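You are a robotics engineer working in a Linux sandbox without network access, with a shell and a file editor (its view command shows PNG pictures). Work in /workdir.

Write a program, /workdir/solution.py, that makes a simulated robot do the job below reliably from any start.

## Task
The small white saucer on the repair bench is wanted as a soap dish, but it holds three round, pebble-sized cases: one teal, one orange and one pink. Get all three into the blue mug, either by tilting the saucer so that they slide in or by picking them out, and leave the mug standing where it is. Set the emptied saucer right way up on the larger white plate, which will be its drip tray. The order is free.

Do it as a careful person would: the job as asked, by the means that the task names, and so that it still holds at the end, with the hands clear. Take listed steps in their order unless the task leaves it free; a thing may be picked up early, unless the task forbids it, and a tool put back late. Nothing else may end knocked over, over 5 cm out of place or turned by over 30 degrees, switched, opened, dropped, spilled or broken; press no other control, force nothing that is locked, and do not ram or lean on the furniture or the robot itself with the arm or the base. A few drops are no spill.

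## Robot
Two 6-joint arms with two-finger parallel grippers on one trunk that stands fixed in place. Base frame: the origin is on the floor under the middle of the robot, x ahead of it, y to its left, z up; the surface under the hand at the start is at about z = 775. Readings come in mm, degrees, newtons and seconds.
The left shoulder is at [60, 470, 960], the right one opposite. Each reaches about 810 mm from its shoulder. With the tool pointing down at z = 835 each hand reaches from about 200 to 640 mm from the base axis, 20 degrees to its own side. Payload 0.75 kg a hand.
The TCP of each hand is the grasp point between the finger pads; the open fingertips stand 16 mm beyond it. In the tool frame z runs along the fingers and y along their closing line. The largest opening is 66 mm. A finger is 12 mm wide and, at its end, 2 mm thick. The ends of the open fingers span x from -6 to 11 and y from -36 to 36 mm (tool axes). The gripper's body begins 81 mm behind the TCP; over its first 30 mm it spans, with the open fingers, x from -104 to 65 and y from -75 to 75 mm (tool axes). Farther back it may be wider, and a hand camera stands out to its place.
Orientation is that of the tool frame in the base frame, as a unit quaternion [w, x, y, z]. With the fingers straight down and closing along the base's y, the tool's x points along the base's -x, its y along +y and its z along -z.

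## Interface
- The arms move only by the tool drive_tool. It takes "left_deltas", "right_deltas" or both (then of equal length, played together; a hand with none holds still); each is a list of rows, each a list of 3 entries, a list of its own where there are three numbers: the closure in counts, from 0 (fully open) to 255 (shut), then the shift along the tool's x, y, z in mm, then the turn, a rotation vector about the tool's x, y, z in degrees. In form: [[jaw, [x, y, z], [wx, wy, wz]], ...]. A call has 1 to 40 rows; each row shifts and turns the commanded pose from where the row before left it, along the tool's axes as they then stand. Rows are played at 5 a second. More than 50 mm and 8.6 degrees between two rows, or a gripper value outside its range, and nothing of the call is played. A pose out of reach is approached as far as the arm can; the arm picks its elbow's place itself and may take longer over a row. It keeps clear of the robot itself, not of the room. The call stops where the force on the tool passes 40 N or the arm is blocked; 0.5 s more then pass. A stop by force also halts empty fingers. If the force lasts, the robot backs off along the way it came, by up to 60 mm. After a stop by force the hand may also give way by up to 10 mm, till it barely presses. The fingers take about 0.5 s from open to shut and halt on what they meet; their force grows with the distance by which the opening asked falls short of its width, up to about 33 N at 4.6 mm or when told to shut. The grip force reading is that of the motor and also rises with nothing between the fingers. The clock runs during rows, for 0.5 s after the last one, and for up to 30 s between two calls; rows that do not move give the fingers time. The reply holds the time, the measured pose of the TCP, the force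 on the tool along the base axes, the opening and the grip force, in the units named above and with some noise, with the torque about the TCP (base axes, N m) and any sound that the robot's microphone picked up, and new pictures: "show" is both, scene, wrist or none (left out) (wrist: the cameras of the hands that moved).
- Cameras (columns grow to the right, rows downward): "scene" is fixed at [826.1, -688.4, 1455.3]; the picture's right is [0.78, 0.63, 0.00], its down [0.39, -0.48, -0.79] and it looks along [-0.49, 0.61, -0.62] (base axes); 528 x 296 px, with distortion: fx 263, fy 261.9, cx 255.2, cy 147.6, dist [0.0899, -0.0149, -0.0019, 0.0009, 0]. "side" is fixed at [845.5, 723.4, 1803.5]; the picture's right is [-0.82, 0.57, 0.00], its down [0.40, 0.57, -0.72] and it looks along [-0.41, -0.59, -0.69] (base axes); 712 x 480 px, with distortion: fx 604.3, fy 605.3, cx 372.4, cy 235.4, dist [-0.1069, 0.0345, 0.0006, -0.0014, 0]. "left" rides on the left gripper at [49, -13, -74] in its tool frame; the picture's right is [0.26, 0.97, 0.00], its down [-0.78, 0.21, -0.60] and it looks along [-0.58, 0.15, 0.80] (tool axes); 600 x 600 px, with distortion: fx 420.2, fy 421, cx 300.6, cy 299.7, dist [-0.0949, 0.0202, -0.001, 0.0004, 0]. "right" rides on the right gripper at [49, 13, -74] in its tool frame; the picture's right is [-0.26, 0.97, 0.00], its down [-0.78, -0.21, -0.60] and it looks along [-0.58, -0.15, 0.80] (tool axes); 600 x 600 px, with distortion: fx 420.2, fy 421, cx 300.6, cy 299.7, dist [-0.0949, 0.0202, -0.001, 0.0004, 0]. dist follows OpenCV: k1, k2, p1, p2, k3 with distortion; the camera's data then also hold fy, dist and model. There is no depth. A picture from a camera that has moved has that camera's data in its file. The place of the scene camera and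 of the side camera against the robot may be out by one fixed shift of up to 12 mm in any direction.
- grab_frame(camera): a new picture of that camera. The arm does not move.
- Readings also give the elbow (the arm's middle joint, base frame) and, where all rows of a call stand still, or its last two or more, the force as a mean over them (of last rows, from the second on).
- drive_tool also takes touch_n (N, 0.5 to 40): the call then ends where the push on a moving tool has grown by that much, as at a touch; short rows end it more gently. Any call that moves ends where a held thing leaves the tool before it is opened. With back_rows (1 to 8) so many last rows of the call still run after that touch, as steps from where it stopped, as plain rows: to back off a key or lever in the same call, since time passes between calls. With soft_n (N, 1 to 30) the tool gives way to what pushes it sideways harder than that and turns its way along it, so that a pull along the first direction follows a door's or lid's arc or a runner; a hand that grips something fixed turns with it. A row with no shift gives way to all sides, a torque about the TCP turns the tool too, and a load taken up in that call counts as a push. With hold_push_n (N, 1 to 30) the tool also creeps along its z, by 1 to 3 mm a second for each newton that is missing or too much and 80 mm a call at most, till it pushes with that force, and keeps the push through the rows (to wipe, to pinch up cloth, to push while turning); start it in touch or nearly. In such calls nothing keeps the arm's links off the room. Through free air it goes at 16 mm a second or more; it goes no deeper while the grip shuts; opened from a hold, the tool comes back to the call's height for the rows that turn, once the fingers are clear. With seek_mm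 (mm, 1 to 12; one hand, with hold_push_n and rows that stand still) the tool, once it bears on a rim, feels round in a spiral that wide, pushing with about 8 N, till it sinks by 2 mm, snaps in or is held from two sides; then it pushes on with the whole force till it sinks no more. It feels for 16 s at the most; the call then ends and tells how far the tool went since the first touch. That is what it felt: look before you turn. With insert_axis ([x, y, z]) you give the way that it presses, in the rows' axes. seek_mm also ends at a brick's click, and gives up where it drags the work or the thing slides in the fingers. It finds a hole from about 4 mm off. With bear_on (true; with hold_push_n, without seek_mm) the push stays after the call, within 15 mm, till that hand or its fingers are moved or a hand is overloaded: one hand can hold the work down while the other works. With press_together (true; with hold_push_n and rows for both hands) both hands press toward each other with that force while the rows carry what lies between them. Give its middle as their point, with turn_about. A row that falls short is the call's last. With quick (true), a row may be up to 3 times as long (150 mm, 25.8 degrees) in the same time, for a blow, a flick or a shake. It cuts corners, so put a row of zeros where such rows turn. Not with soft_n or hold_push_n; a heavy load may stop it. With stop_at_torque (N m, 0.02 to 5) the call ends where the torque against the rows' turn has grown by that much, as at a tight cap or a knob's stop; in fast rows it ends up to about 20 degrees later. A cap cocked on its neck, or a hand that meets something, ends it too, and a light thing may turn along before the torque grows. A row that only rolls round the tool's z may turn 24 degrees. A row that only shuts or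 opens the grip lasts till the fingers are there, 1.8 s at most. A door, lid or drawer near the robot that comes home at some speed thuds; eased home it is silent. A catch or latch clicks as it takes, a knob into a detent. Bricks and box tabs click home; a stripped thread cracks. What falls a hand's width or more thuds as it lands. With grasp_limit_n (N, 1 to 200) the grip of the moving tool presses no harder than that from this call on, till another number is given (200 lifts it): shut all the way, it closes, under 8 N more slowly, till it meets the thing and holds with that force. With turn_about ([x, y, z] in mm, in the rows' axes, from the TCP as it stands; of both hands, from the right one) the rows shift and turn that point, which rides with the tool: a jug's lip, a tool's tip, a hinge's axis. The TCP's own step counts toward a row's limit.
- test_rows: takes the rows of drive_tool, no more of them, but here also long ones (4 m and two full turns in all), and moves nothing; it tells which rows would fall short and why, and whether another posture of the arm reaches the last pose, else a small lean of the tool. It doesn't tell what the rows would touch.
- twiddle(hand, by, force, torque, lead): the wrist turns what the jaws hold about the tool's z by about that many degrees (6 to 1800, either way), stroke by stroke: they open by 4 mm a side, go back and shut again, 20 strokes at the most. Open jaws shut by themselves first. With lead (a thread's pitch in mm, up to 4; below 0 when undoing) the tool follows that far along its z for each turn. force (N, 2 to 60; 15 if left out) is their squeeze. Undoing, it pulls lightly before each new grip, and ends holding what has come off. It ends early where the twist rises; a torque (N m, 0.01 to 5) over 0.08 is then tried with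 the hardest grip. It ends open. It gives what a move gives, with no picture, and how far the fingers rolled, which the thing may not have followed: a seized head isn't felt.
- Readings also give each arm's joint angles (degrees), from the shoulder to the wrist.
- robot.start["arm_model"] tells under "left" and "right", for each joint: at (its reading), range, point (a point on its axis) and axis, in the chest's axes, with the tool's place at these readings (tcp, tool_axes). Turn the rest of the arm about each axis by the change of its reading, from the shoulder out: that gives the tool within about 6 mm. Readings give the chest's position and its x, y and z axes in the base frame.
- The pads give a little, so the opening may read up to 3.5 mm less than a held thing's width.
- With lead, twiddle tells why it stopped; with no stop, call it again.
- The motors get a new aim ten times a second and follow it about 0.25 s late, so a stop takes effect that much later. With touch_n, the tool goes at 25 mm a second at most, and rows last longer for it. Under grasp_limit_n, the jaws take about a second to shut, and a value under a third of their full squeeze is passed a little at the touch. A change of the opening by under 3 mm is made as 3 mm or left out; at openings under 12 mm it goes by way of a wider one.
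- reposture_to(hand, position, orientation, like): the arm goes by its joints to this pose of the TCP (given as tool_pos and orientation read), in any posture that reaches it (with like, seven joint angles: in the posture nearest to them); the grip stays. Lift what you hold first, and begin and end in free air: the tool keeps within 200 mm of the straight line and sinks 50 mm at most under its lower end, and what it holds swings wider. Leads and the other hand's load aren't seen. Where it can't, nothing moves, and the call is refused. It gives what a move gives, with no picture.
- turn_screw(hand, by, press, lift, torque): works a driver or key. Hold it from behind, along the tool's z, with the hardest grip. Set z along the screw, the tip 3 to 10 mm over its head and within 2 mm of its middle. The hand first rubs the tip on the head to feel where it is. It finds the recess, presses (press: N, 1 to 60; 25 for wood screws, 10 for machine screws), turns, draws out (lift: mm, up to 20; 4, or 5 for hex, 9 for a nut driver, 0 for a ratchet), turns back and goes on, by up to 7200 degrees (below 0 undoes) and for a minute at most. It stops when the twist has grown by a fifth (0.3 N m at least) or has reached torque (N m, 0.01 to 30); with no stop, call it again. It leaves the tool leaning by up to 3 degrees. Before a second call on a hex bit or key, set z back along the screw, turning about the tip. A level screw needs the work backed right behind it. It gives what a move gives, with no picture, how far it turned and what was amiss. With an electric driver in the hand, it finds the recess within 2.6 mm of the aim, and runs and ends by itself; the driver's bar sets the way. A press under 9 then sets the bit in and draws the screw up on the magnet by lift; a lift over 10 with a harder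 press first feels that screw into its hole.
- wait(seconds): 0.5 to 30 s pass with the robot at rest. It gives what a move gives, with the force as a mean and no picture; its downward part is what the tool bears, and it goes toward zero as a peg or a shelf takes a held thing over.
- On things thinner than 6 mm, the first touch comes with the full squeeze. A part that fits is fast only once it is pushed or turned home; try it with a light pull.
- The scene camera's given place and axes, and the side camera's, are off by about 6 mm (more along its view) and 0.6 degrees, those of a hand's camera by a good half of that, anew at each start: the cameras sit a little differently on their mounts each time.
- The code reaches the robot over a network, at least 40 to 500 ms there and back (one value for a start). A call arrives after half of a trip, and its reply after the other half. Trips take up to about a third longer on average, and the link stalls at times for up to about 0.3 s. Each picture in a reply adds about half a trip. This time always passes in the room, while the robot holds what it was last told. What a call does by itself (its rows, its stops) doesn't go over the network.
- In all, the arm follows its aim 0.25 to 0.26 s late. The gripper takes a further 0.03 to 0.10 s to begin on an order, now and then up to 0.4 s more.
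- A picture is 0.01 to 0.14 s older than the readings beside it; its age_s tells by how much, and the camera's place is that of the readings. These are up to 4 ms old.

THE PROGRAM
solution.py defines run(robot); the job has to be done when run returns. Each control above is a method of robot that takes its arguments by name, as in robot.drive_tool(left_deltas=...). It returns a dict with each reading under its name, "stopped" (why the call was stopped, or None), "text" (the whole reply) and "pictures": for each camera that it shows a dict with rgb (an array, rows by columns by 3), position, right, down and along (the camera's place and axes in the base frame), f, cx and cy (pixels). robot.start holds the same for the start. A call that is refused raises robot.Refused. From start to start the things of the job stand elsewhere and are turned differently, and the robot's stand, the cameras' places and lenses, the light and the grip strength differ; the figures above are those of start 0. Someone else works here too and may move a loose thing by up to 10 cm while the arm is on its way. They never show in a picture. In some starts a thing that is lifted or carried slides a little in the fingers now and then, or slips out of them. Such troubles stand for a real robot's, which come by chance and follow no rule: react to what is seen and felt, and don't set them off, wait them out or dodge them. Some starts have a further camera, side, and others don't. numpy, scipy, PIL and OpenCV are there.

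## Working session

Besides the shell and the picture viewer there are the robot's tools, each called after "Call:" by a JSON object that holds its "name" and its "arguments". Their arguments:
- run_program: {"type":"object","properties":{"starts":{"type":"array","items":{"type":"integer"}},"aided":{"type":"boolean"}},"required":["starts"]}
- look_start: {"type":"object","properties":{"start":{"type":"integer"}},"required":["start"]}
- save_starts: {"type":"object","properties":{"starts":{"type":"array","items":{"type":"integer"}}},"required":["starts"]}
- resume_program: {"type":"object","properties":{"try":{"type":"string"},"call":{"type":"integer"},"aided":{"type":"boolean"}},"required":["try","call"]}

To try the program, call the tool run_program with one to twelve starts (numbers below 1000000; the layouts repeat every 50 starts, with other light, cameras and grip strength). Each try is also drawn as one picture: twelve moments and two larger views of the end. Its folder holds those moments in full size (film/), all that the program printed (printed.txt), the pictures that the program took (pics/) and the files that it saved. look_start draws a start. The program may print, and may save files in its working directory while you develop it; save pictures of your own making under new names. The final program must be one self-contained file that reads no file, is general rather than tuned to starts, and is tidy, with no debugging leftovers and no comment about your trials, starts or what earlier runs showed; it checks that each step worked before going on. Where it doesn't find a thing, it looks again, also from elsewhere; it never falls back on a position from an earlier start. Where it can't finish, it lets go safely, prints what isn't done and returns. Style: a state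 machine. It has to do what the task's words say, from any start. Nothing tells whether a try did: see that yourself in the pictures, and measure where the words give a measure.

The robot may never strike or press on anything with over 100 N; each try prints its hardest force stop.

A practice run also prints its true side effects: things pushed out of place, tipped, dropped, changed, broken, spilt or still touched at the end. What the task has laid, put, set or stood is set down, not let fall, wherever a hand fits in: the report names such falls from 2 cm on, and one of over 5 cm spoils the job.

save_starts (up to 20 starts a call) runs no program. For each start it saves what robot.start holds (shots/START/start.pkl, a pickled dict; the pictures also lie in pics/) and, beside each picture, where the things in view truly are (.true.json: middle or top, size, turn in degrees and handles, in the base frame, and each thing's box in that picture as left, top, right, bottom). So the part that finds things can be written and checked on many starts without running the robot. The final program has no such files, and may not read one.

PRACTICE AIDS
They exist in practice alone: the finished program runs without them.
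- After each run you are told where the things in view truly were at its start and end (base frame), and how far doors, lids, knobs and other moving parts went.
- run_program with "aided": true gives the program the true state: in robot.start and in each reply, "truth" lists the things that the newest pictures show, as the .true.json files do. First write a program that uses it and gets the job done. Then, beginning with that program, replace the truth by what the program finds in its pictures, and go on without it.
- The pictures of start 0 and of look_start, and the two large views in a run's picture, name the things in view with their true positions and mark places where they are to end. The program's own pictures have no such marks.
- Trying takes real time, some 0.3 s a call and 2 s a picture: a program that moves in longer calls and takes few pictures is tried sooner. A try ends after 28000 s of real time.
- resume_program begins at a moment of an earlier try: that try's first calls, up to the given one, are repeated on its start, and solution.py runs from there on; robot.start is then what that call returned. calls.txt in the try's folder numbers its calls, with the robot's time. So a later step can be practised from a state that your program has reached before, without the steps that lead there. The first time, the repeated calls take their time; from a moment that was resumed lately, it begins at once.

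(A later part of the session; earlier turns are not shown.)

```bash
cd /workdir; cat > tl.py <<'E'
import pickle, json, glob, numpy as np, os
def truth(s):
    out={}
    for f in glob.glob(f'shots/{s}/pics/*.true.json'):
        for t in json.load(open(f))['things']:
            key=(t['name'],tuple(t['centre']))
            out[key]=t
    return list(out.values())
def start(s): return pickle.load(open(f'shots/{s}/start.pkl','rb'))
E
python3 -c "
from tl import *
for s in range(30):
    st=start(s); T=truth(s)
    print('==',s,list(st['pictures']),st['left_tool_pos'],st['right_tool_pos'],st['chest position'])
    for t in sorted(T,key=lambda t:t['name']):
        if t['name'] in('valve','valve tray','nine volt battery','fume extractor','fume extractor switch'): continue
        print('   ',t['name'],t['centre'],t.get('size'),t.get('yaw'),t.get('tilt'),t.get('foot_top_z'),t.get('handles',''))
"
```

```text
== 0 ['scene', 'right', 'left', 'side'] [278.7, 81.0, 1089.9] [395.8, -279.5, 1056.5] [-0.1, 0.1, 960.1]
    duct tape [480.0, -70.0, 799.0] [115.0, 115.0, 48.0] -90.0 0 [775.0, 823.0] 
    earplug case [480.0, -91.0, 836.0] [36.0, 36.0, 20.0] -90.0 0 [826.0, 846.0] 
    earplug case [500.0, -58.0, 836.0] [36.0, 36.0, 20.0] -90.0 0 [826.0, 846.0] 
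    earplug case [460.0, -58.0, 836.0] [36.0, 36.0, 20.0] -90.0 0 [826.0, 846.0] 
    mug [406.0, 208.0, 822.0] [116.0, 78.0, 95.0] -94.0 0 [775.0, 870.0] [[402.0, 155.0, 830.0]]
    saucer [480.0, -70.0, 830.0] [150.0, 148.0, 20.0] -90.0 0 [820.0, 840.0] 
    side plate [457.0, -307.0, 785.0] [200.0, 197.0, 20.0] -71.0 0 [775.0, 795.0] 
== 1 ['scene', 'right', 'left', 'side'] [320.0, 152.4, 1055.7] [362.6, -208.0, 1056.8] [0.0, -0.1, 959.9]
    duct tape [530.0, -20.0, 799.0] [115.0, 115.0, 48.0] -90.0 0 [775.0, 823.0] 
    earplug case [530.0, -41.0, 836.0] [36.0, 36.0, 20.0] -90.0 0 [826.0, 846.0] 
    earplug case [550.0, -8.0, 836.0] [36.0, 36.0, 20.0] -90.0 0 [826.0, 846.0] 
    earplug case [510.0, -8.0, 836.0] [36.0, 36.0, 20.0] -90.0 0 [826.0, 846.0] 
    mug [458.0, 224.0, 822.0] [116.0, 78.0, 95.0] 26.0 0 [775.0, 870.0] [[506.0, 247.0, 830.0]]
    saucer [530.0, -20.0, 830.0] [150.0, 148.0, 20.0] -90.0 0 [820.0, 840.0] 
    side plate [447.0, -278.0, 785.0] [200.0, 197.0, 20.0] 156.0 0 [775.0, 795.0] 
== 2 ['scene', 'right', 'left', 'side'] [269.5, 108.3, 1076.1] [315.8, -160.4, 1056.6] [0.2, 0.1, 960.1]
    duct tape [480.0, -20.0, 799.0] [115.0, 115.0, 48.0] -90.0 0 [775.0, 823.0] 
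    earplug case [480.0, -41.0, 836.0] [36.0, 36.0, 20.0] -90.0 0 [826.0, 846.0] 
    earplug case [500.0, -8.0, 836.0] [36.0, 36.0, 20.0] -90.0 0 [826.0, 846.0] 
    earplug case [460.0, -8.0, 836.0] [36.0, 36.0, 20.0] -90.0 0 [826.0, 846.0] 
    mug [414.0, 133.0, 822.0] [116.0, 78.0, 95.0] -26.0 0 [775.0, 870.0] [[462.0, 109.0, 830.0]]
    saucer [480.0, -20.0, 830.0] [150.0, 148.0, 20.0] -90.0 0 [820.0, 840.0] 
    side plate [420.0, -235.0, 785.0] [200.0, 197.0, 20.0] 31.0 0 [775.0, 795.0] 
== 3 ['scene', 'right', 'left', 'side'] [313.2, 166.4, 1109.3] [328.3, -132.0, 1056.5] [0.1, 0.0, 959.9]
    duct tape [480.0, 30.0, 799.0] [115.0, 115.0, 48.0] -90.0 0 [775.0, 823.0] 
    earplug case [480.0, 9.0, 836.0] [36.0, 36.0, 20.0] -90.0 0 [826.0, 846.0] 
    earplug case [500.0, 42.0, 836.0] [36.0, 36.0, 20.0] -90.0 0 [826.0, 846.0] 
    earplug case [460.0, 42.0, 836.0] [36.0, 36.0, 20.0] -90.0 0 [826.0, 846.0] 
    mug [450.0, 275.0, 822.0] [116.0, 78.0, 95.0] 166.0 0 [775.0, 870.0] [[398.0, 288.0, 830.0]]
    saucer [480.0, 30.0, 830.0] [150.0, 148.0, 20.0] -90.0 0 [820.0, 840.0] 
    side plate [483.0, -170.0, 785.0] [200.0, 197.0, 20.0] -170.0 0 [775.0, 795.0] 
== 4 ['scene', 'right', 'left', 'side'] [306.7, 177.8, 1080.6] [276.3, -86.3, 1055.6] [-0.2, -0.0, 960.0]
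    duct tape [480.0, 30.0, 799.0] [115.0, 115.0, 48.0] -90.0 0 [775.0, 823.0] 
    earplug case [480.0, 9.0, 836.0] [36.0, 36.0, 20.0] -90.0 0 [826.0, 846.0] 
    earplug case [500.0, 42.0, 836.0] [36.0, 36.0, 20.0] -90.0 0 [826.0, 846.0] 
    earplug case [460.0, 42.0, 836.0] [36.0, 36.0, 20.0] -90.0 0 [826.0, 846.0] 
    mug [346.0, 203.0, 822.0] [116.0, 78.0, 95.0] -174.0 0 [775.0, 870.0] [[293.0, 197.0, 830.0]]
    saucer [480.0, 30.0, 830.0] [150.0, 148.0, 20.0] -90.0 0 [820.0, 840.0] 
    side plate [440.0, -169.0, 785.0] [200.0, 197.0, 20.0] -72.0 0 [775.0, 795.0] 
== 5 ['scene', 'right', 'left', 'side'] [322.9, 146.0, 1055.4] [326.2, -718.1, 1044.1] [-0.1, 0.1, 960.1]
    duct tape [530.0, -20.0, 799.0] [115.0, 115.0, 48.0] -90.0 0 [775.0, 823.0] 
    earplug case [530.0, -41.0, 836.0] [36.0, 36.0, 20.0] -90.0 0 [826.0, 846.0] 
    earplug case [550.0, -8.0, 836.0] [36.0, 36.0, 20.0] -90.0 0 [826.0, 846.0] 
    earplug case [510.0, -8.0, 836.0] [36.0, 36.0, 20.0] -90.0 0 [826.0, 846.0] 
    fuzz knob [442.0, -944.0, 819.0] None None None None [[442.0, -944.0, 821.0]]
    fuzz pedal [470.0, -970.0, 798.0] [100.0, 170.0, 47.0] -90.0 0 [775.0, 822.0] 
    fuzz pedal footswitch [408.0, -970.0, 817.0] None None None None [[408.0, -970.0, 823.0]]
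    mug [539.0, 253.0, 822.0] [116.0, 78.0, 95.0] -132.0 0 [775.0, 870.0] [[504.0, 213.0, 830.0]]
    pedal battery lid [502.0, -970.0, 830.0] None None None None [[468.0, -970.0, 835.0]]
    saucer [530.0, -20.0, 830.0] [150.0, 148.0, 20.0] -90.0 0 [820.0, 840.0] 
    side plate [433.0, -195.0, 785.0] [200.0, 197.0, 20.0] 4.0 0 [775.0, 795.0] 
== 6 ['scene', 'right', 'left', 'side'] [353.8, 223.2, 1056.0] [269.5, -107.9, 1091.0] [-0.0, 0.0, 960.1]
    blue lead [662.0, 268.0, 779.0] None None None None 
    duct tape [480.0, 30.0, 799.0] [115.0, 115.0, 48.0] -90.0 0 [775.0, 823.0] 
    earplug case [480.0, 9.0, 836.0] [36.0, 36.0, 20.0] -90.0 0 [826.0, 846.0] 
    earplug case [500.0, 42.0, 836.0] [36.0, 36.0, 20.0] -90.0 0 [826.0, 846.0] 
    earplug case [460.0, 42.0, 836.0] [36.0, 36.0, 20.0] -90.0 0 [826.0, 846.0] 
    mug [456.0, 236.0, 822.0] [116.0, 78.0, 95.0] -96.0 0 [775.0, 870.0] [[450.0, 183.0, 830.0]]
    saucer [480.0, 30.0, 830.0] [150.0, 148.0, 20.0] -90.0 0 [820.0, 840.0] 
    side plate [496.0, -196.0, 785.0] [200.0, 197.0, 20.0] 177.0 0 [775.0, 795.0] 
== 7 ['scene', 'right', 'left', 'side'] [260.4, 129.4, 1097.3] [318.3, -155.2, 1056.7] [-0.1, 0.0, 960.0]
    duct tape [530.0, -20.0, 799.0] [115.0, 115.0, 48.0] -90.0 0 [775.0, 823.0] 
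    earplug case [530.0, -41.0, 836.0] [36.0, 36.0, 20.0] -90.0 0 [826.0, 846.0] 
    earplug case [550.0, -8.0, 836.0] [36.0, 36.0, 20.0] -90.0 0 [826.0, 846.0] 
    earplug case [510.0, -8.0, 836.0] [36.0, 36.0, 20.0] -90.0 0 [826.0, 846.0] 
    mug [451.0, 258.0, 822.0] [116.0, 78.0, 95.0] 42.0 0 [775.0, 870.0] [[491.0, 294.0, 830.0]]
    saucer [530.0, -20.0, 830.0] [150.0, 148.0, 20.0] -90.0 0 [820.0, 840.0] 
    side plate [450.0, -281.0, 785.0] [200.0, 197.0, 20.0] 107.0 0 [775.0, 795.0] 
== 8 ['scene', 'right', 'left', 'side'] [282.0, 68.9, 1077.9] [394.9, -279.1, 1056.3] [-0.1, 0.1, 960.0]
    duct tape [480.0, -70.0, 799.0] [115.0, 115.0, 48.0] -90.0 0 [775.0, 823.0] 
    earplug case [480.0, -91.0, 836.0] [36.0, 36.0, 20.0] -90.0 0 [826.0, 846.0] 
    earplug case [500.0, -58.0, 836.0] [36.0, 36.0, 20.0] -90.0 0 [826.0, 846.0] 
    earplug case [460.0, -58.0, 836.0] [36.0, 36.0, 20.0] -90.0 0 [826.0, 846.0] 
    mug [460.0, 178.0, 822.0] [116.0, 78.0, 95.0] 66.0 0 [775.0, 870.0] [[482.0, 227.0, 830.0]]
    saucer [480.0, -70.0, 830.0] [150.0, 148.0, 20.0] -90.0 0 [820.0, 840.0] 
    side plate [501.0, -330.0, 785.0] [200.0, 197.0, 20.0] -104.0 0 [775.0, 795.0] 
== 9 ['scene', 'right', 'left', 'side'] [364.0, 207.2, 1056.0] [274.9, -92.1, 1056.2] [0.0, -0.1, 960.1]
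    blue lead [662.0, 268.0, 779.0] None None None None 
    duct tape [480.0, 30.0, 799.0] [115.0, 115.0, 48.0] -90.0 0 [775.0, 823.0] 
    earplug case [480.0, 9.0, 836.0] [36.0, 36.0, 20.0] -90.0 0 [826.0, 846.0] 
    earplug case [500.0, 42.0, 836.0] [36.0, 36.0, 20.0] -90.0 0 [826.0, 846.0] 
    earplug case [460.0, 42.0, 836.0] [36.0, 36.0, 20.0] -90.0 0 [826.0, 846.0] 
    mug [485.0, 233.0, 822.0] [116.0, 78.0, 95.0] -166.0 0 [775.0, 870.0] [[433.0, 219.0, 830.0]]
    saucer [480.0, 30.0, 830.0] [150.0, 148.0, 20.0] -90.0 0 [820.0, 840.0] 
    side plate [483.0, -213.0, 785.0] [200.0, 197.0, 20.0] 87.0 0 [775.0, 795.0] 
== 10 ['scene', 'right', 'left', 'side'] [283.2, 63.7, 1055.8] [289.2, -204.4, 1121.5] [-0.0, 0.1, 960.1]
    duct tape [480.0, -70.0, 799.0] [115.0, 115.0, 48.0] -90.0 0 [775.0, 823.0] 
    earplug case [480.0, -91.0, 836.0] [36.0, 36.0, 20.0] -90.0 0 [826.0, 846.0] 
    earplug case [500.0, -58.0, 836.0] [36.0, 36.0, 20.0] -90.0 0 [826.0, 846.0] 
    earplug case [460.0, -58.0, 836.0] [36.0, 36.0, 20.0] -90.0 0 [826.0, 846.0] 
    mug [467.0, 120.0, 822.0] [116.0, 78.0, 95.0] 131.0 0 [775.0, 870.0] [[432.0, 161.0, 830.0]]
    saucer [480.0, -70.0, 830.0] [150.0, 148.0, 20.0] -90.0 0 [820.0, 840.0] 
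    side plate [401.0, -301.0, 785.0] [200.0, 197.0, 20.0] 176.0 0 [775.0, 795.0] 
== 11 ['scene', 'right', 'left', 'side'] [333.8, 119.5, 1055.0] [268.7, -108.8, 1113.3] [-0.2, 0.0, 960.0]
    blue lead [662.0, 218.0, 779.0] None None None None 
    duct tape [480.0, -20.0, 799.0] [115.0, 115.0, 48.0] -90.0 0 [775.0, 823.0] 
    earplug case [480.0, -41.0, 836.0] [36.0, 36.0, 20.0] -90.0 0 [826.0, 846.0] 
    earplug case [500.0, -8.0, 836.0] [36.0, 36.0, 20.0] -90.0 0 [826.0, 846.0] 
    earplug case [460.0, -8.0, 836.0] [36.0, 36.0, 20.0] -90.0 0 [826.0, 846.0] 
    mug [381.0, 159.0, 822.0] [116.0, 78.0, 95.0] -34.0 0 [775.0, 870.0] [[425.0, 129.0, 830.0]]
    saucer [480.0, -20.0, 830.0] [150.0, 148.0, 20.0] -90.0 0 [820.0, 840.0] 
    side plate [415.0, -243.0, 785.0] [200.0, 197.0, 20.0] -167.0 0 [775.0, 795.0] 
== 12 ['scene', 'right', 'left', 'side'] [279.1, 81.0, 1055.2] [313.9, -163.9, 1084.8] [0.0, -0.0, 960.1]
    duct tape [530.0, -20.0, 799.0] [115.0, 115.0, 48.0] -90.0 0 [775.0, 823.0] 
    earplug case [530.0, -41.0, 836.0] [36.0, 36.0, 20.0] -90.0 0 [826.0, 846.0] 
    earplug case [550.0, -8.0, 836.0] [36.0, 36.0, 20.0] -90.0 0 [826.0, 846.0] 
    earplug case [510.0, -8.0, 836.0] [36.0, 36.0, 20.0] -90.0 0 [826.0, 846.0] 
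    mug [464.0, 209.0, 822.0] [116.0, 78.0, 95.0] 73.0 0 [775.0, 870.0] [[480.0, 260.0, 830.0]]
    saucer [530.0, -20.0, 830.0] [150.0, 148.0, 20.0] -90.0 0 [820.0, 840.0] 
    side plate [486.0, -258.0, 785.0] [200.0, 197.0, 20.0] 156.0 0 [775.0, 795.0] 
== 13 ['scene', 'right', 'left', 'side'] [309.8, 171.6, 1056.7] [265.3, -117.5, 1116.0] [-0.0, 0.2, 959.9]
    duct tape [480.0, 30.0, 799.0] [115.0, 115.0, 48.0] -90.0 0 [775.0, 823.0] 
    earplug case [480.0, 9.0, 836.0] [36.0, 36.0, 20.0] -90.0 0 [826.0, 846.0] 
    earplug case [500.0, 42.0, 836.0] [36.0, 36.0, 20.0] -90.0 0 [826.0, 846.0] 
    earplug case [460.0, 42.0, 836.0] [36.0, 36.0, 20.0] -90.0 0 [826.0, 846.0] 
    mug [498.0, 259.0, 822.0] [116.0, 78.0, 95.0] 12.0 0 [775.0, 870.0] [[550.0, 269.0, 830.0]]
    saucer [480.0, 30.0, 830.0] [150.0, 148.0, 20.0] -90.0 0 [820.0, 840.0] 
    side plate [397.0, -199.0, 785.0] [200.0, 197.0, 20.0] 150.0 0 [775.0, 795.0] 
== 14 ['scene', 'right', 'left', 'side'] [311.3, 170.0, 1116.1] [277.8, -83.7, 1055.5] [0.1, -0.1, 960.0]
    duct tape [480.0, 30.0, 799.0] [115.0, 115.0, 48.0] -90.0 0 [775.0, 823.0] 
    earplug case [480.0, 9.0, 836.0] [36.0, 36.0, 20.0] -90.0 0 [826.0, 846.0] 
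    earplug case [500.0, 42.0, 836.0] [36.0, 36.0, 20.0] -90.0 0 [826.0, 846.0] 
    earplug case [460.0, 42.0, 836.0] [36.0, 36.0, 20.0] -90.0 0 [826.0, 846.0] 
    mug [429.0, 199.0, 822.0] [116.0, 78.0, 95.0] 99.0 0 [775.0, 870.0] [[420.0, 251.0, 830.0]]
    saucer [480.0, 30.0, 830.0] [150.0, 148.0, 20.0] -90.0 0 [820.0, 840.0] 
    side plate [404.0, -193.0, 785.0] [200.0, 197.0, 20.0] 72.0 0 [775.0, 795.0] 
== 15 ['scene', 'right', 'left', 'side'] [280.7, 72.4, 1055.7] [314.1, -163.8, 1056.4] [0.1, 0.1, 960.0]
    duct tape [530.0, -70.0, 799.0] [115.0, 115.0, 48.0] -90.0 0 [775.0, 823.0] 
    earplug case [530.0, -91.0, 836.0] [36.0, 36.0, 20.0] -90.0 0 [826.0, 846.0] 
    earplug case [550.0, -58.0, 836.0] [36.0, 36.0, 20.0] -90.0 0 [826.0, 846.0] 
    earplug case [510.0, -58.0, 836.0] [36.0, 36.0, 20.0] -90.0 0 [826.0, 846.0] 
    mug [528.0, 81.0, 822.0] [116.0, 78.0, 95.0] 27.0 0 [775.0, 870.0] [[576.0, 105.0, 830.0]]
    saucer [530.0, -70.0, 830.0] [150.0, 148.0, 20.0] -90.0 0 [820.0, 840.0] 
    side plate [468.0, -286.0, 785.0] [200.0, 197.0, 20.0] -28.0 0 [775.0, 795.0] 
== 16 ['scene', 'right', 'left', 'side'] [279.3, 79.5, 1055.0] [320.2, -151.9, 1056.8] [0.0, 0.0, 960.1]
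    duct tape [480.0, -20.0, 799.0] [115.0, 115.0, 48.0] -90.0 0 [775.0, 823.0] 
    earplug case [480.0, -41.0, 836.0] [36.0, 36.0, 20.0] -90.0 0 [826.0, 846.0] 
    earplug case [500.0, -8.0, 836.0] [36.0, 36.0, 20.0] -90.0 0 [826.0, 846.0] 
    earplug case [460.0, -8.0, 836.0] [36.0, 36.0, 20.0] -90.0 0 [826.0, 846.0] 
    mug [380.0, 211.0, 822.0] [116.0, 78.0, 95.0] -169.0 0 [775.0, 870.0] [[328.0, 201.0, 830.0]]
    saucer [480.0, -20.0, 830.0] [150.0, 148.0, 20.0] -90.0 0 [820.0, 840.0] 
    side plate [460.0, -271.0, 785.0] [200.0, 197.0, 20.0] 77.0 0 [775.0, 795.0] 
== 17 ['scene', 'right', 'left', 'side'] [273.5, 96.1, 1090.1] [334.9, -251.0, 1098.8] [0.0, -0.1, 960.0]
    duct tape [480.0, -70.0, 799.0] [115.0, 115.0, 48.0] -90.0 0 [775.0, 823.0] 
    earplug case [480.0, -91.0, 836.0] [36.0, 36.0, 20.0] -90.0 0 [826.0, 846.0] 
    earplug case [500.0, -58.0, 836.0] [36.0, 36.0, 20.0] -90.0 0 [826.0, 846.0] 
    earplug case [460.0, -58.0, 836.0] [36.0, 36.0, 20.0] -90.0 0 [826.0, 846.0] 
    mug [433.0, 162.0, 822.0] [116.0, 78.0, 95.0] 3.0 0 [775.0, 870.0] [[486.0, 165.0, 830.0]]
    saucer [480.0, -70.0, 830.0] [150.0, 148.0, 20.0] -90.0 0 [820.0, 840.0] 
    side plate [406.0, -288.0, 785.0] [200.0, 197.0, 20.0] 152.0 0 [775.0, 795.0] 
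== 18 ['scene', 'right', 'left', 'side'] [353.2, 224.5, 1056.4] [264.4, -118.8, 1082.1] [0.1, -0.1, 959.9]
    blue lead [662.0, 268.0, 779.0] None None None None 
    duct tape [480.0, 30.0, 799.0] [115.0, 115.0, 48.0] -90.0 0 [775.0, 823.0] 
    earplug case [480.0, 9.0, 836.0] [36.0, 36.0, 20.0] -90.0 0 [826.0, 846.0] 
    earplug case [500.0, 42.0, 836.0] [36.0, 36.0, 20.0] -90.0 0 [826.0, 846.0] 
    earplug case [460.0, 42.0, 836.0] [36.0, 36.0, 20.0] -90.0 0 [826.0, 846.0] 
    mug [500.0, 262.0, 822.0] [116.0, 78.0, 95.0] 142.0 0 [775.0, 870.0] [[458.0, 295.0, 830.0]]
    saucer [480.0, 30.0, 830.0] [150.0, 148.0, 20.0] -90.0 0 [820.0, 840.0] 
    side plate [429.0, -191.0, 785.0] [200.0, 197.0, 20.0] -174.0 0 [775.0, 795.0] 
== 19 ['scene', 'right', 'left', 'side'] [280.0, 73.5, 1055.5] [328.8, -132.4, 1055.9] [0.2, -0.1, 960.0]
    duct tape [480.0, -20.0, 799.0] [115.0, 115.0, 48.0] -90.0 0 [775.0, 823.0] 
    earplug case [480.0, -41.0, 836.0] [36.0, 36.0, 20.0] -90.0 0 [826.0, 846.0] 
    earplug case [500.0, -8.0, 836.0] [36.0, 36.0, 20.0] -90.0 0 [826.0, 846.0] 
    earplug case [460.0, -8.0, 836.0] [36.0, 36.0, 20.0] -90.0 0 [826.0, 846.0] 
    mug [460.0, 204.0, 822.0] [116.0, 78.0, 95.0] -154.0 0 [775.0, 870.0] [[412.0, 180.0, 830.0]]
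    saucer [480.0, -20.0, 830.0] [150.0, 148.0, 20.0] -90.0 0 [820.0, 840.0] 
    side plate [460.0, -284.0, 785.0] [200.0, 197.0, 20.0] 115.0 0 [775.0, 795.0] 
== 20 ['scene', 'right', 'left', 'side'] [268.9, 109.7, 1092.1] [276.9, -86.0, 1091.7] [-0.0, 0.0, 960.0]
    duct tape [480.0, 30.0, 799.0] [115.0, 115.0, 48.0] -90.0 0 [775.0, 823.0] 
    earplug case [480.0, 9.0, 836.0] [36.0, 36.0, 20.0] -90.0 0 [826.0, 846.0] 
    earplug case [500.0, 42.0, 836.0] [36.0, 36.0, 20.0] -90.0 0 [826.0, 846.0] 
    earplug case [460.0, 42.0, 836.0] [36.0, 36.0, 20.0] -90.0 0 [826.0, 846.0] 
    mug [462.0, 184.0, 822.0] [116.0, 78.0, 95.0] 15.0 0 [775.0, 870.0] [[514.0, 198.0, 830.0]]
    saucer [480.0, 30.0, 830.0] [150.0, 148.0, 20.0] -90.0 0 [820.0, 840.0] 
    side plate [434.0, -225.0, 785.0] [200.0, 197.0, 20.0] -21.0 0 [775.0, 795.0] 
== 21 ['scene', 'right', 'left', 'side'] [285.1, 53.6, 1080.8] [303.9, -181.5, 1078.3] [0.1, -0.2, 959.9]
    duct tape [480.0, -70.0, 799.0] [115.0, 115.0, 48.0] -90.0 0 [775.0, 823.0] 
    earplug case [480.0, -91.0, 836.0] [36.0, 36.0, 20.0] -90.0 0 [826.0, 846.0] 
    earplug case [500.0, -58.0, 836.0] [36.0, 36.0, 20.0] -90.0 0 [826.0, 846.0] 
    earplug case [460.0, -58.0, 836.0] [36.0, 36.0, 20.0] -90.0 0 [826.0, 846.0] 
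    mug [481.0, 115.0, 822.0] [116.0, 78.0, 95.0] 111.0 0 [775.0, 870.0] [[462.0, 165.0, 830.0]]
    saucer [480.0, -70.0, 830.0] [150.0, 148.0, 20.0] -90.0 0 [820.0, 840.0] 
    side plate [456.0, -328.0, 785.0] [200.0, 197.0, 20.0] 128.0 0 [775.0, 795.0] 
== 22 ['scene', 'right', 'left', 'side'] [283.2, 60.2, 1054.8] [313.1, -164.9, 1055.9] [-0.1, -0.0, 960.1]
    duct tape [480.0, -70.0, 799.0] [115.0, 115.0, 48.0] -90.0 0 [775.0, 823.0] 
    earplug case [480.0, -91.0, 836.0] [36.0, 36.0, 20.0] -90.0 0 [826.0, 846.0] 
    earplug case [500.0, -58.0, 836.0] [36.0, 36.0, 20.0] -90.0 0 [826.0, 846.0] 
    earplug case [460.0, -58.0, 836.0] [36.0, 36.0, 20.0] -90.0 0 [826.0, 846.0] 
    mug [371.0, 122.0, 822.0] [116.0, 78.0, 95.0] 105.0 0 [775.0, 870.0] [[357.0, 174.0, 830.0]]
    saucer [480.0, -70.0, 830.0] [150.0, 148.0, 20.0] -90.0 0 [820.0, 840.0] 
    side plate [437.0, -315.0, 785.0] [200.0, 197.0, 20.0] -46.0 0 [775.0, 795.0] 
== 23 ['scene', 'right', 'left', 'side'] [320.3, 151.3, 1055.6] [313.4, -165.7, 1056.7] [-0.1, 0.0, 960.0]
    duct tape [530.0, -20.0, 799.0] [115.0, 115.0, 48.0] -90.0 0 [775.0, 823.0] 
    earplug case [530.0, -41.0, 836.0] [36.0, 36.0, 20.0] -90.0 0 [826.0, 846.0] 
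    earplug case [550.0, -8.0, 836.0] [36.0, 36.0, 20.0] -90.0 0 [826.0, 846.0] 
    earplug case [510.0, -8.0, 836.0] [36.0, 36.0, 20.0] -90.0 0 [826.0, 846.0] 
    mug [507.0, 239.0, 822.0] [116.0, 78.0, 95.0] 87.0 0 [775.0, 870.0] [[510.0, 292.0, 830.0]]
    saucer [530.0, -20.0, 830.0] [150.0, 148.0, 20.0] -90.0 0 [820.0, 840.0] 
    side plate [492.0, -240.0, 785.0] [200.0, 197.0, 20.0] -130.0 0 [775.0, 795.0] 
== 24 ['scene', 'right', 'left', 'side'] [285.1, 52.4, 1054.8] [293.6, -198.4, 1142.3] [0.1, 0.0, 959.8]
    duct tape [480.0, -70.0, 799.0] [115.0, 115.0, 48.0] -90.0 0 [775.0, 823.0] 
    earplug case [480.0, -91.0, 836.0] [36.0, 36.0, 20.0] -90.0 0 [826.0, 846.0] 
    earplug case [500.0, -58.0, 836.0] [36.0, 36.0, 20.0] -90.0 0 [826.0, 846.0] 
    earplug case [460.0, -58.0, 836.0] [36.0, 36.0, 20.0] -90.0 0 [826.0, 846.0] 
    mug [464.0, 203.0, 822.0] [116.0, 78.0, 95.0] -125.0 0 [775.0, 870.0] [[433.0, 160.0, 830.0]]
    saucer [480.0, -70.0, 830.0] [150.0, 148.0, 20.0] -90.0 0 [820.0, 840.0] 
    side plate [425.0, -318.0, 785.0] [200.0, 197.0, 20.0] 65.0 0 [775.0, 795.0] 
== 25 ['scene', 'right', 'left', 'side'] [266.0, 117.2, 1098.3] [333.2, -120.1, 1055.2] [-0.1, 0.1, 960.0]
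    duct tape [480.0, -20.0, 799.0] [115.0, 115.0, 48.0] -90.0 0 [775.0, 823.0] 
    earplug case [480.0, -41.0, 836.0] [36.0, 36.0, 20.0] -90.0 0 [826.0, 846.0] 
    earplug case [500.0, -8.0, 836.0] [36.0, 36.0, 20.0] -90.0 0 [826.0, 846.0] 
    earplug case [460.0, -8.0, 836.0] [36.0, 36.0, 20.0] -90.0 0 [826.0, 846.0] 
    mug [385.0, 284.0, 822.0] [116.0, 78.0, 95.0] 104.0 0 [775.0, 870.0] [[371.0, 336.0, 830.0]]
    saucer [480.0, -20.0, 830.0] [150.0, 148.0, 20.0] -90.0 0 [820.0, 840.0] 
    side plate [425.0, -266.0, 785.0] [200.0, 197.0, 20.0] -29.0 0 [775.0, 795.0] 
== 26 ['scene', 'right', 'left', 'side'] [277.7, 83.1, 1055.8] [311.3, -168.5, 1056.8] [-0.1, -0.1, 960.0]
    duct tape [480.0, -20.0, 799.0] [115.0, 115.0, 48.0] -90.0 0 [775.0, 823.0] 
    earplug case [480.0, -41.0, 836.0] [36.0, 36.0, 20.0] -90.0 0 [826.0, 846.0] 
    earplug case [500.0, -8.0, 836.0] [36.0, 36.0, 20.0] -90.0 0 [826.0, 846.0] 
    earplug case [460.0, -8.0, 836.0] [36.0, 36.0, 20.0] -90.0 0 [826.0, 846.0] 
    mug [388.0, 271.0, 822.0] [116.0, 78.0, 95.0] -14.0 0 [775.0, 870.0] [[440.0, 258.0, 830.0]]
    saucer [480.0, -20.0, 830.0] [150.0, 148.0, 20.0] -90.0 0 [820.0, 840.0] 
    side plate [428.0, -240.0, 785.0] [200.0, 197.0, 20.0] -159.0 0 [775.0, 795.0] 
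== 27 ['scene', 'right', 'left', 'side'] [320.7, 149.9, 1056.4] [274.0, -96.3, 1080.3] [0.1, 0.1, 959.9]
    duct tape [530.0, 30.0, 799.0] [115.0, 115.0, 48.0] -90.0 0 [775.0, 823.0] 
    earplug case [530.0, 9.0, 836.0] [36.0, 36.0, 20.0] -90.0 0 [826.0, 846.0] 
    earplug case [550.0, 42.0, 836.0] [36.0, 36.0, 20.0] -90.0 0 [826.0, 846.0] 
    earplug case [510.0, 42.0, 836.0] [36.0, 36.0, 20.0] -90.0 0 [826.0, 846.0] 
    mug [562.0, 182.0, 822.0] [116.0, 78.0, 95.0] -151.0 0 [775.0, 870.0] [[515.0, 156.0, 830.0]]
    saucer [530.0, 30.0, 830.0] [150.0, 148.0, 20.0] -90.0 0 [820.0, 840.0] 
    side plate [493.0, -201.0, 785.0] [200.0, 197.0, 20.0] 18.0 0 [775.0, 795.0] 
== 28 ['scene', 'right', 'left', 'side'] [284.0, 59.3, 1054.5] [291.3, -201.4, 1135.9] [0.1, 0.0, 959.7]
    duct tape [530.0, -70.0, 799.0] [115.0, 115.0, 48.0] -90.0 0 [775.0, 823.0] 
    earplug case [530.0, -91.0, 836.0] [36.0, 36.0, 20.0] -90.0 0 [826.0, 846.0] 
    earplug case [550.0, -58.0, 836.0] [36.0, 36.0, 20.0] -90.0 0 [826.0, 846.0] 
    earplug case [510.0, -58.0, 836.0] [36.0, 36.0, 20.0] -90.0 0 [826.0, 846.0] 
    mug [408.0, 124.0, 822.0] [116.0, 78.0, 95.0] -176.0 0 [775.0, 870.0] [[355.0, 120.0, 830.0]]
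    saucer [530.0, -70.0, 830.0] [150.0, 148.0, 20.0] -90.0 0 [820.0, 840.0] 
    side plate [464.0, -287.0, 785.0] [200.0, 197.0, 20.0] -124.0 0 [775.0, 795.0] 
== 29 ['scene', 'right', 'left', 'side'] [318.8, 155.4, 1055.6] [265.0, -117.7, 1103.4] [-0.0, -0.0, 959.9]
    blue lead [662.0, 268.0, 779.0] None None None None 
    duct tape [480.0, 30.0, 799.0] [115.0, 115.0, 48.0] -90.0 0 [775.0, 823.0] 
    earplug case [480.0, 9.0, 836.0] [36.0, 36.0, 20.0] -90.0 0 [826.0, 846.0] 
    earplug case [500.0, 42.0, 836.0] [36.0, 36.0, 20.0] -90.0 0 [826.0, 846.0] 
    earplug case [460.0, 42.0, 836.0] [36.0, 36.0, 20.0] -90.0 0 [826.0, 846.0] 
    mug [374.0, 195.0, 822.0] [116.0, 78.0, 95.0] 36.0 0 [775.0, 870.0] [[417.0, 227.0, 830.0]]
    saucer [480.0, 30.0, 830.0] [150.0, 148.0, 20.0] -90.0 0 [820.0, 840.0] 
    side plate [462.0, -217.0, 785.0] [200.0, 197.0, 20.0] 91.0 0 [775.0, 795.0] 
```

```bash
cd /workdir; mkdir -p v; python3 -c "
from tl import *
import cv2
def mont(ims,cols,path):
    h=max(i.shape[0] for i in ims); w=max(i.shape[1] for i in ims)
    rows=(len(ims)+cols-1)//cols
    M=np.zeros((rows*h,cols*w,3),np.uint8)
    for k,i in enumerate(ims): M[k//cols*h:k//cols*h+i.shape[0],k%cols*w:k%cols*w+i.shape[1]]=i
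    cv2.imwrite(path,M[:,:,::-1])
mont([start(s)['pictures']['scene']['rgb'] for s in range(12)],3,'v/scene.png')
mont([start(s)['pictures']['side']['rgb'] for s in range(6)],2,'v/side.png')
mont([start(s)['pictures'][h]['rgb'] for s in range(1,4) for h in ('left','right')],3,'v/hand.png')
for s in range(30):
    p=start(s)['pictures']
    print(s,[(c,p[c]['rgb'].shape[:2],p[c]['f'],p[c]['position'].tolist() if c in('scene','side') else '') for c in p])
"
```

```text
0 [('scene', (296, 528), 263.0, [826.1, -688.4, 1455.3]), ('right', (600, 600), 420.2, ''), ('left', (600, 600), 420.2, ''), ('side', (480, 712), 604.3, [845.5, 723.4, 1803.5])]
1 [('scene', (296, 528), 391.9, [752.2, 420.7, 1624.3]), ('right', (600, 600), 420.2, ''), ('left', (600, 600), 420.2, ''), ('side', (480, 712), 465.3, [880.6, -417.9, 1623.9])]
2 [('scene', (296, 528), 311.0, [291.8, -780.6, 1452.5]), ('right', (600, 600), 420.2, ''), ('left', (600, 600), 420.2, ''), ('side', (480, 712), 604.3, [732.7, 230.7, 1661.7])]
3 [('scene', (296, 528), 391.9, [318.0, 759.8, 1394.6]), ('right', (600, 600), 420.2, ''), ('left', (600, 600), 420.2, ''), ('side', (480, 712), 603.6, [510.5, -886.6, 1763.5])]
4 [('scene', (296, 528), 391.9, [754.7, 379.0, 1597.9]), ('right', (600, 600), 420.2, ''), ('left', (600, 600), 420.2, ''), ('side', (480, 712), 440.9, [570.2, -604.3, 1549.3])]
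5 [('scene', (296, 528), 391.9, [975.7, 432.5, 2000.6]), ('right', (600, 600), 420.2, ''), ('left', (600, 600), 420.2, ''), ('side', (480, 712), 604.3, [-32.8, -659.2, 1736.2])]
6 [('scene', (296, 528), 278.8, [438.3, -667.0, 1504.4]), ('right', (600, 600), 420.2, ''), ('left', (600, 600), 420.2, ''), ('side', (480, 712), 604.3, [619.2, 606.2, 1533.8])]
7 [('scene', (296, 528), 275.7, [756.8, -442.6, 1692.3]), ('right', (600, 600), 420.2, ''), ('left', (600, 600), 420.2, ''), ('side', (480, 712), 604.3, [686.6, 570.9, 1562.6])]
8 [('scene', (296, 528), 362.8, [262.6, 622.2, 1477.3]), ('right', (600, 600), 420.2, ''), ('left', (600, 600), 420.2, ''), ('side', (480, 712), 421.9, [715.0, -546.3, 1695.8])]
9 [('scene', (296, 528), 279.3, [381.1, -613.5, 1581.5]), ('right', (600, 600), 420.2, ''), ('left', (600, 600), 420.2, ''), ('side', (480, 712), 599.6, [417.6, 687.5, 1448.2])]
10 [('scene', (296, 528), 307.4, [660.8, -479.3, 1658.7]), ('right', (600, 600), 420.2, ''), ('left', (600, 600), 420.2, ''), ('side', (480, 712), 575.9, [578.6, 317.2, 1658.9])]
11 [('scene', (296, 528), 391.9, [825.1, 484.2, 1388.8]), ('right', (600, 600), 420.2, ''), ('left', (600, 600), 420.2, ''), ('side', (480, 712), 418.8, [749.9, -437.5, 1621.6])]
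12 [('scene', (296, 528), 391.9, [799.8, 338.8, 1664.4]), ('right', (600, 600), 420.2, ''), ('left', (600, 600), 420.2, ''), ('side', (480, 712), 561.3, [966.8, -599.2, 1934.7])]
13 [('scene', (296, 528), 371.3, [741.1, 392.2, 1632.3]), ('right', (600, 600), 420.2, ''), ('left', (600, 600), 420.2, ''), ('side', (480, 712), 422.4, [580.5, -525.4, 1632.4])]
14 [('scene', (296, 528), 391.9, [224.7, -990.4, 1652.8]), ('right', (600, 600), 420.2, ''), ('left', (600, 600), 420.2, ''), ('side', (480, 712), 454.9, [795.0, -607.3, 1379.2])]
15 [('scene', (296, 528), 279.2, [633.5, -797.0, 1438.0]), ('right', (600, 600), 420.2, ''), ('left', (600, 600), 420.2, ''), ('side', (480, 712), 604.3, [720.6, 483.8, 1437.9])]
16 [('scene', (296, 528), 391.9, [714.0, 563.4, 1482.6]), ('right', (600, 600), 420.2, ''), ('left', (600, 600), 420.2, ''), ('side', (480, 712), 425.4, [808.7, -630.7, 1482.2])]
17 [('scene', (296, 528), 391.9, [867.8, 403.4, 1430.4]), ('right', (600, 600), 420.2, ''), ('left', (600, 600), 420.2, ''), ('side', (480, 712), 429.6, [632.5, -779.1, 1429.2])]
18 [('scene', (296, 528), 383.1, [691.9, 514.1, 1586.2]), ('right', (600, 600), 420.2, ''), ('left', (600, 600), 420.2, ''), ('side', (480, 712), 428.2, [502.2, -563.4, 1586.4])]
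19 [('scene', (296, 528), 391.9, [353.7, 896.0, 1728.4]), ('right', (600, 600), 420.2, ''), ('left', (600, 600), 420.2, ''), ('side', (480, 712), 426.3, [433.5, -769.1, 1517.0])]
20 [('scene', (296, 528), 298.7, [855.7, -417.1, 1571.6]), ('right', (600, 600), 420.2, ''), ('left', (600, 600), 420.2, ''), ('side', (480, 712), 490.9, [226.9, -639.9, 1572.7])]
21 [('scene', (296, 528), 273.5, [400.8, -719.1, 1629.2]), ('right', (600, 600), 420.2, ''), ('left', (600, 600), 420.2, ''), ('side', (480, 712), 604.3, [623.7, 391.1, 1628.7])]
22 [('scene', (296, 528), 261.3, [869.8, -515.3, 1582.0]), ('right', (600, 600), 420.2, ''), ('left', (600, 600), 420.2, ''), ('side', (480, 712), 592.4, [509.5, 489.6, 1581.8])]
23 [('scene', (296, 528), 391.9, [878.8, 492.7, 1520.7]), ('right', (600, 600), 420.2, ''), ('left', (600, 600), 420.2, ''), ('side', (480, 712), 460.1, [891.5, -418.2, 1632.5])]
24 [('scene', (296, 528), 367.3, [959.1, -539.8, 1980.2]), ('right', (600, 600), 420.2, ''), ('left', (600, 600), 420.2, ''), ('side', (480, 712), 604.3, [826.9, 179.4, 1701.7])]
25 [('scene', (296, 528), 391.9, [669.3, 704.0, 1425.3]), ('right', (600, 600), 420.2, ''), ('left', (600, 600), 420.2, ''), ('side', (480, 712), 440.1, [899.5, -601.2, 1424.9])]
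26 [('scene', (296, 528), 391.9, [832.1, 217.7, 1688.6]), ('right', (600, 600), 420.2, ''), ('left', (600, 600), 420.2, ''), ('side', (480, 712), 553.6, [297.3, 674.5, 1537.9])]
27 [('scene', (296, 528), 391.9, [760.1, 560.4, 1455.1]), ('right', (600, 600), 420.2, ''), ('left', (600, 600), 420.2, ''), ('side', (480, 712), 455.2, [889.9, -594.4, 1402.7])]
28 [('scene', (296, 528), 272.5, [510.0, -793.7, 1502.6]), ('right', (600, 600), 420.2, ''), ('left', (600, 600), 420.2, ''), ('side', (480, 712), 604.3, [534.0, 531.2, 1502.3])]
29 [('scene', (296, 528), 266.5, [797.9, -357.5, 1626.5]), ('right', (600, 600), 420.2, ''), ('left', (600, 600), 420.2, ''), ('side', (480, 712), 604.3, [775.1, 246.0, 1666.9])]
```

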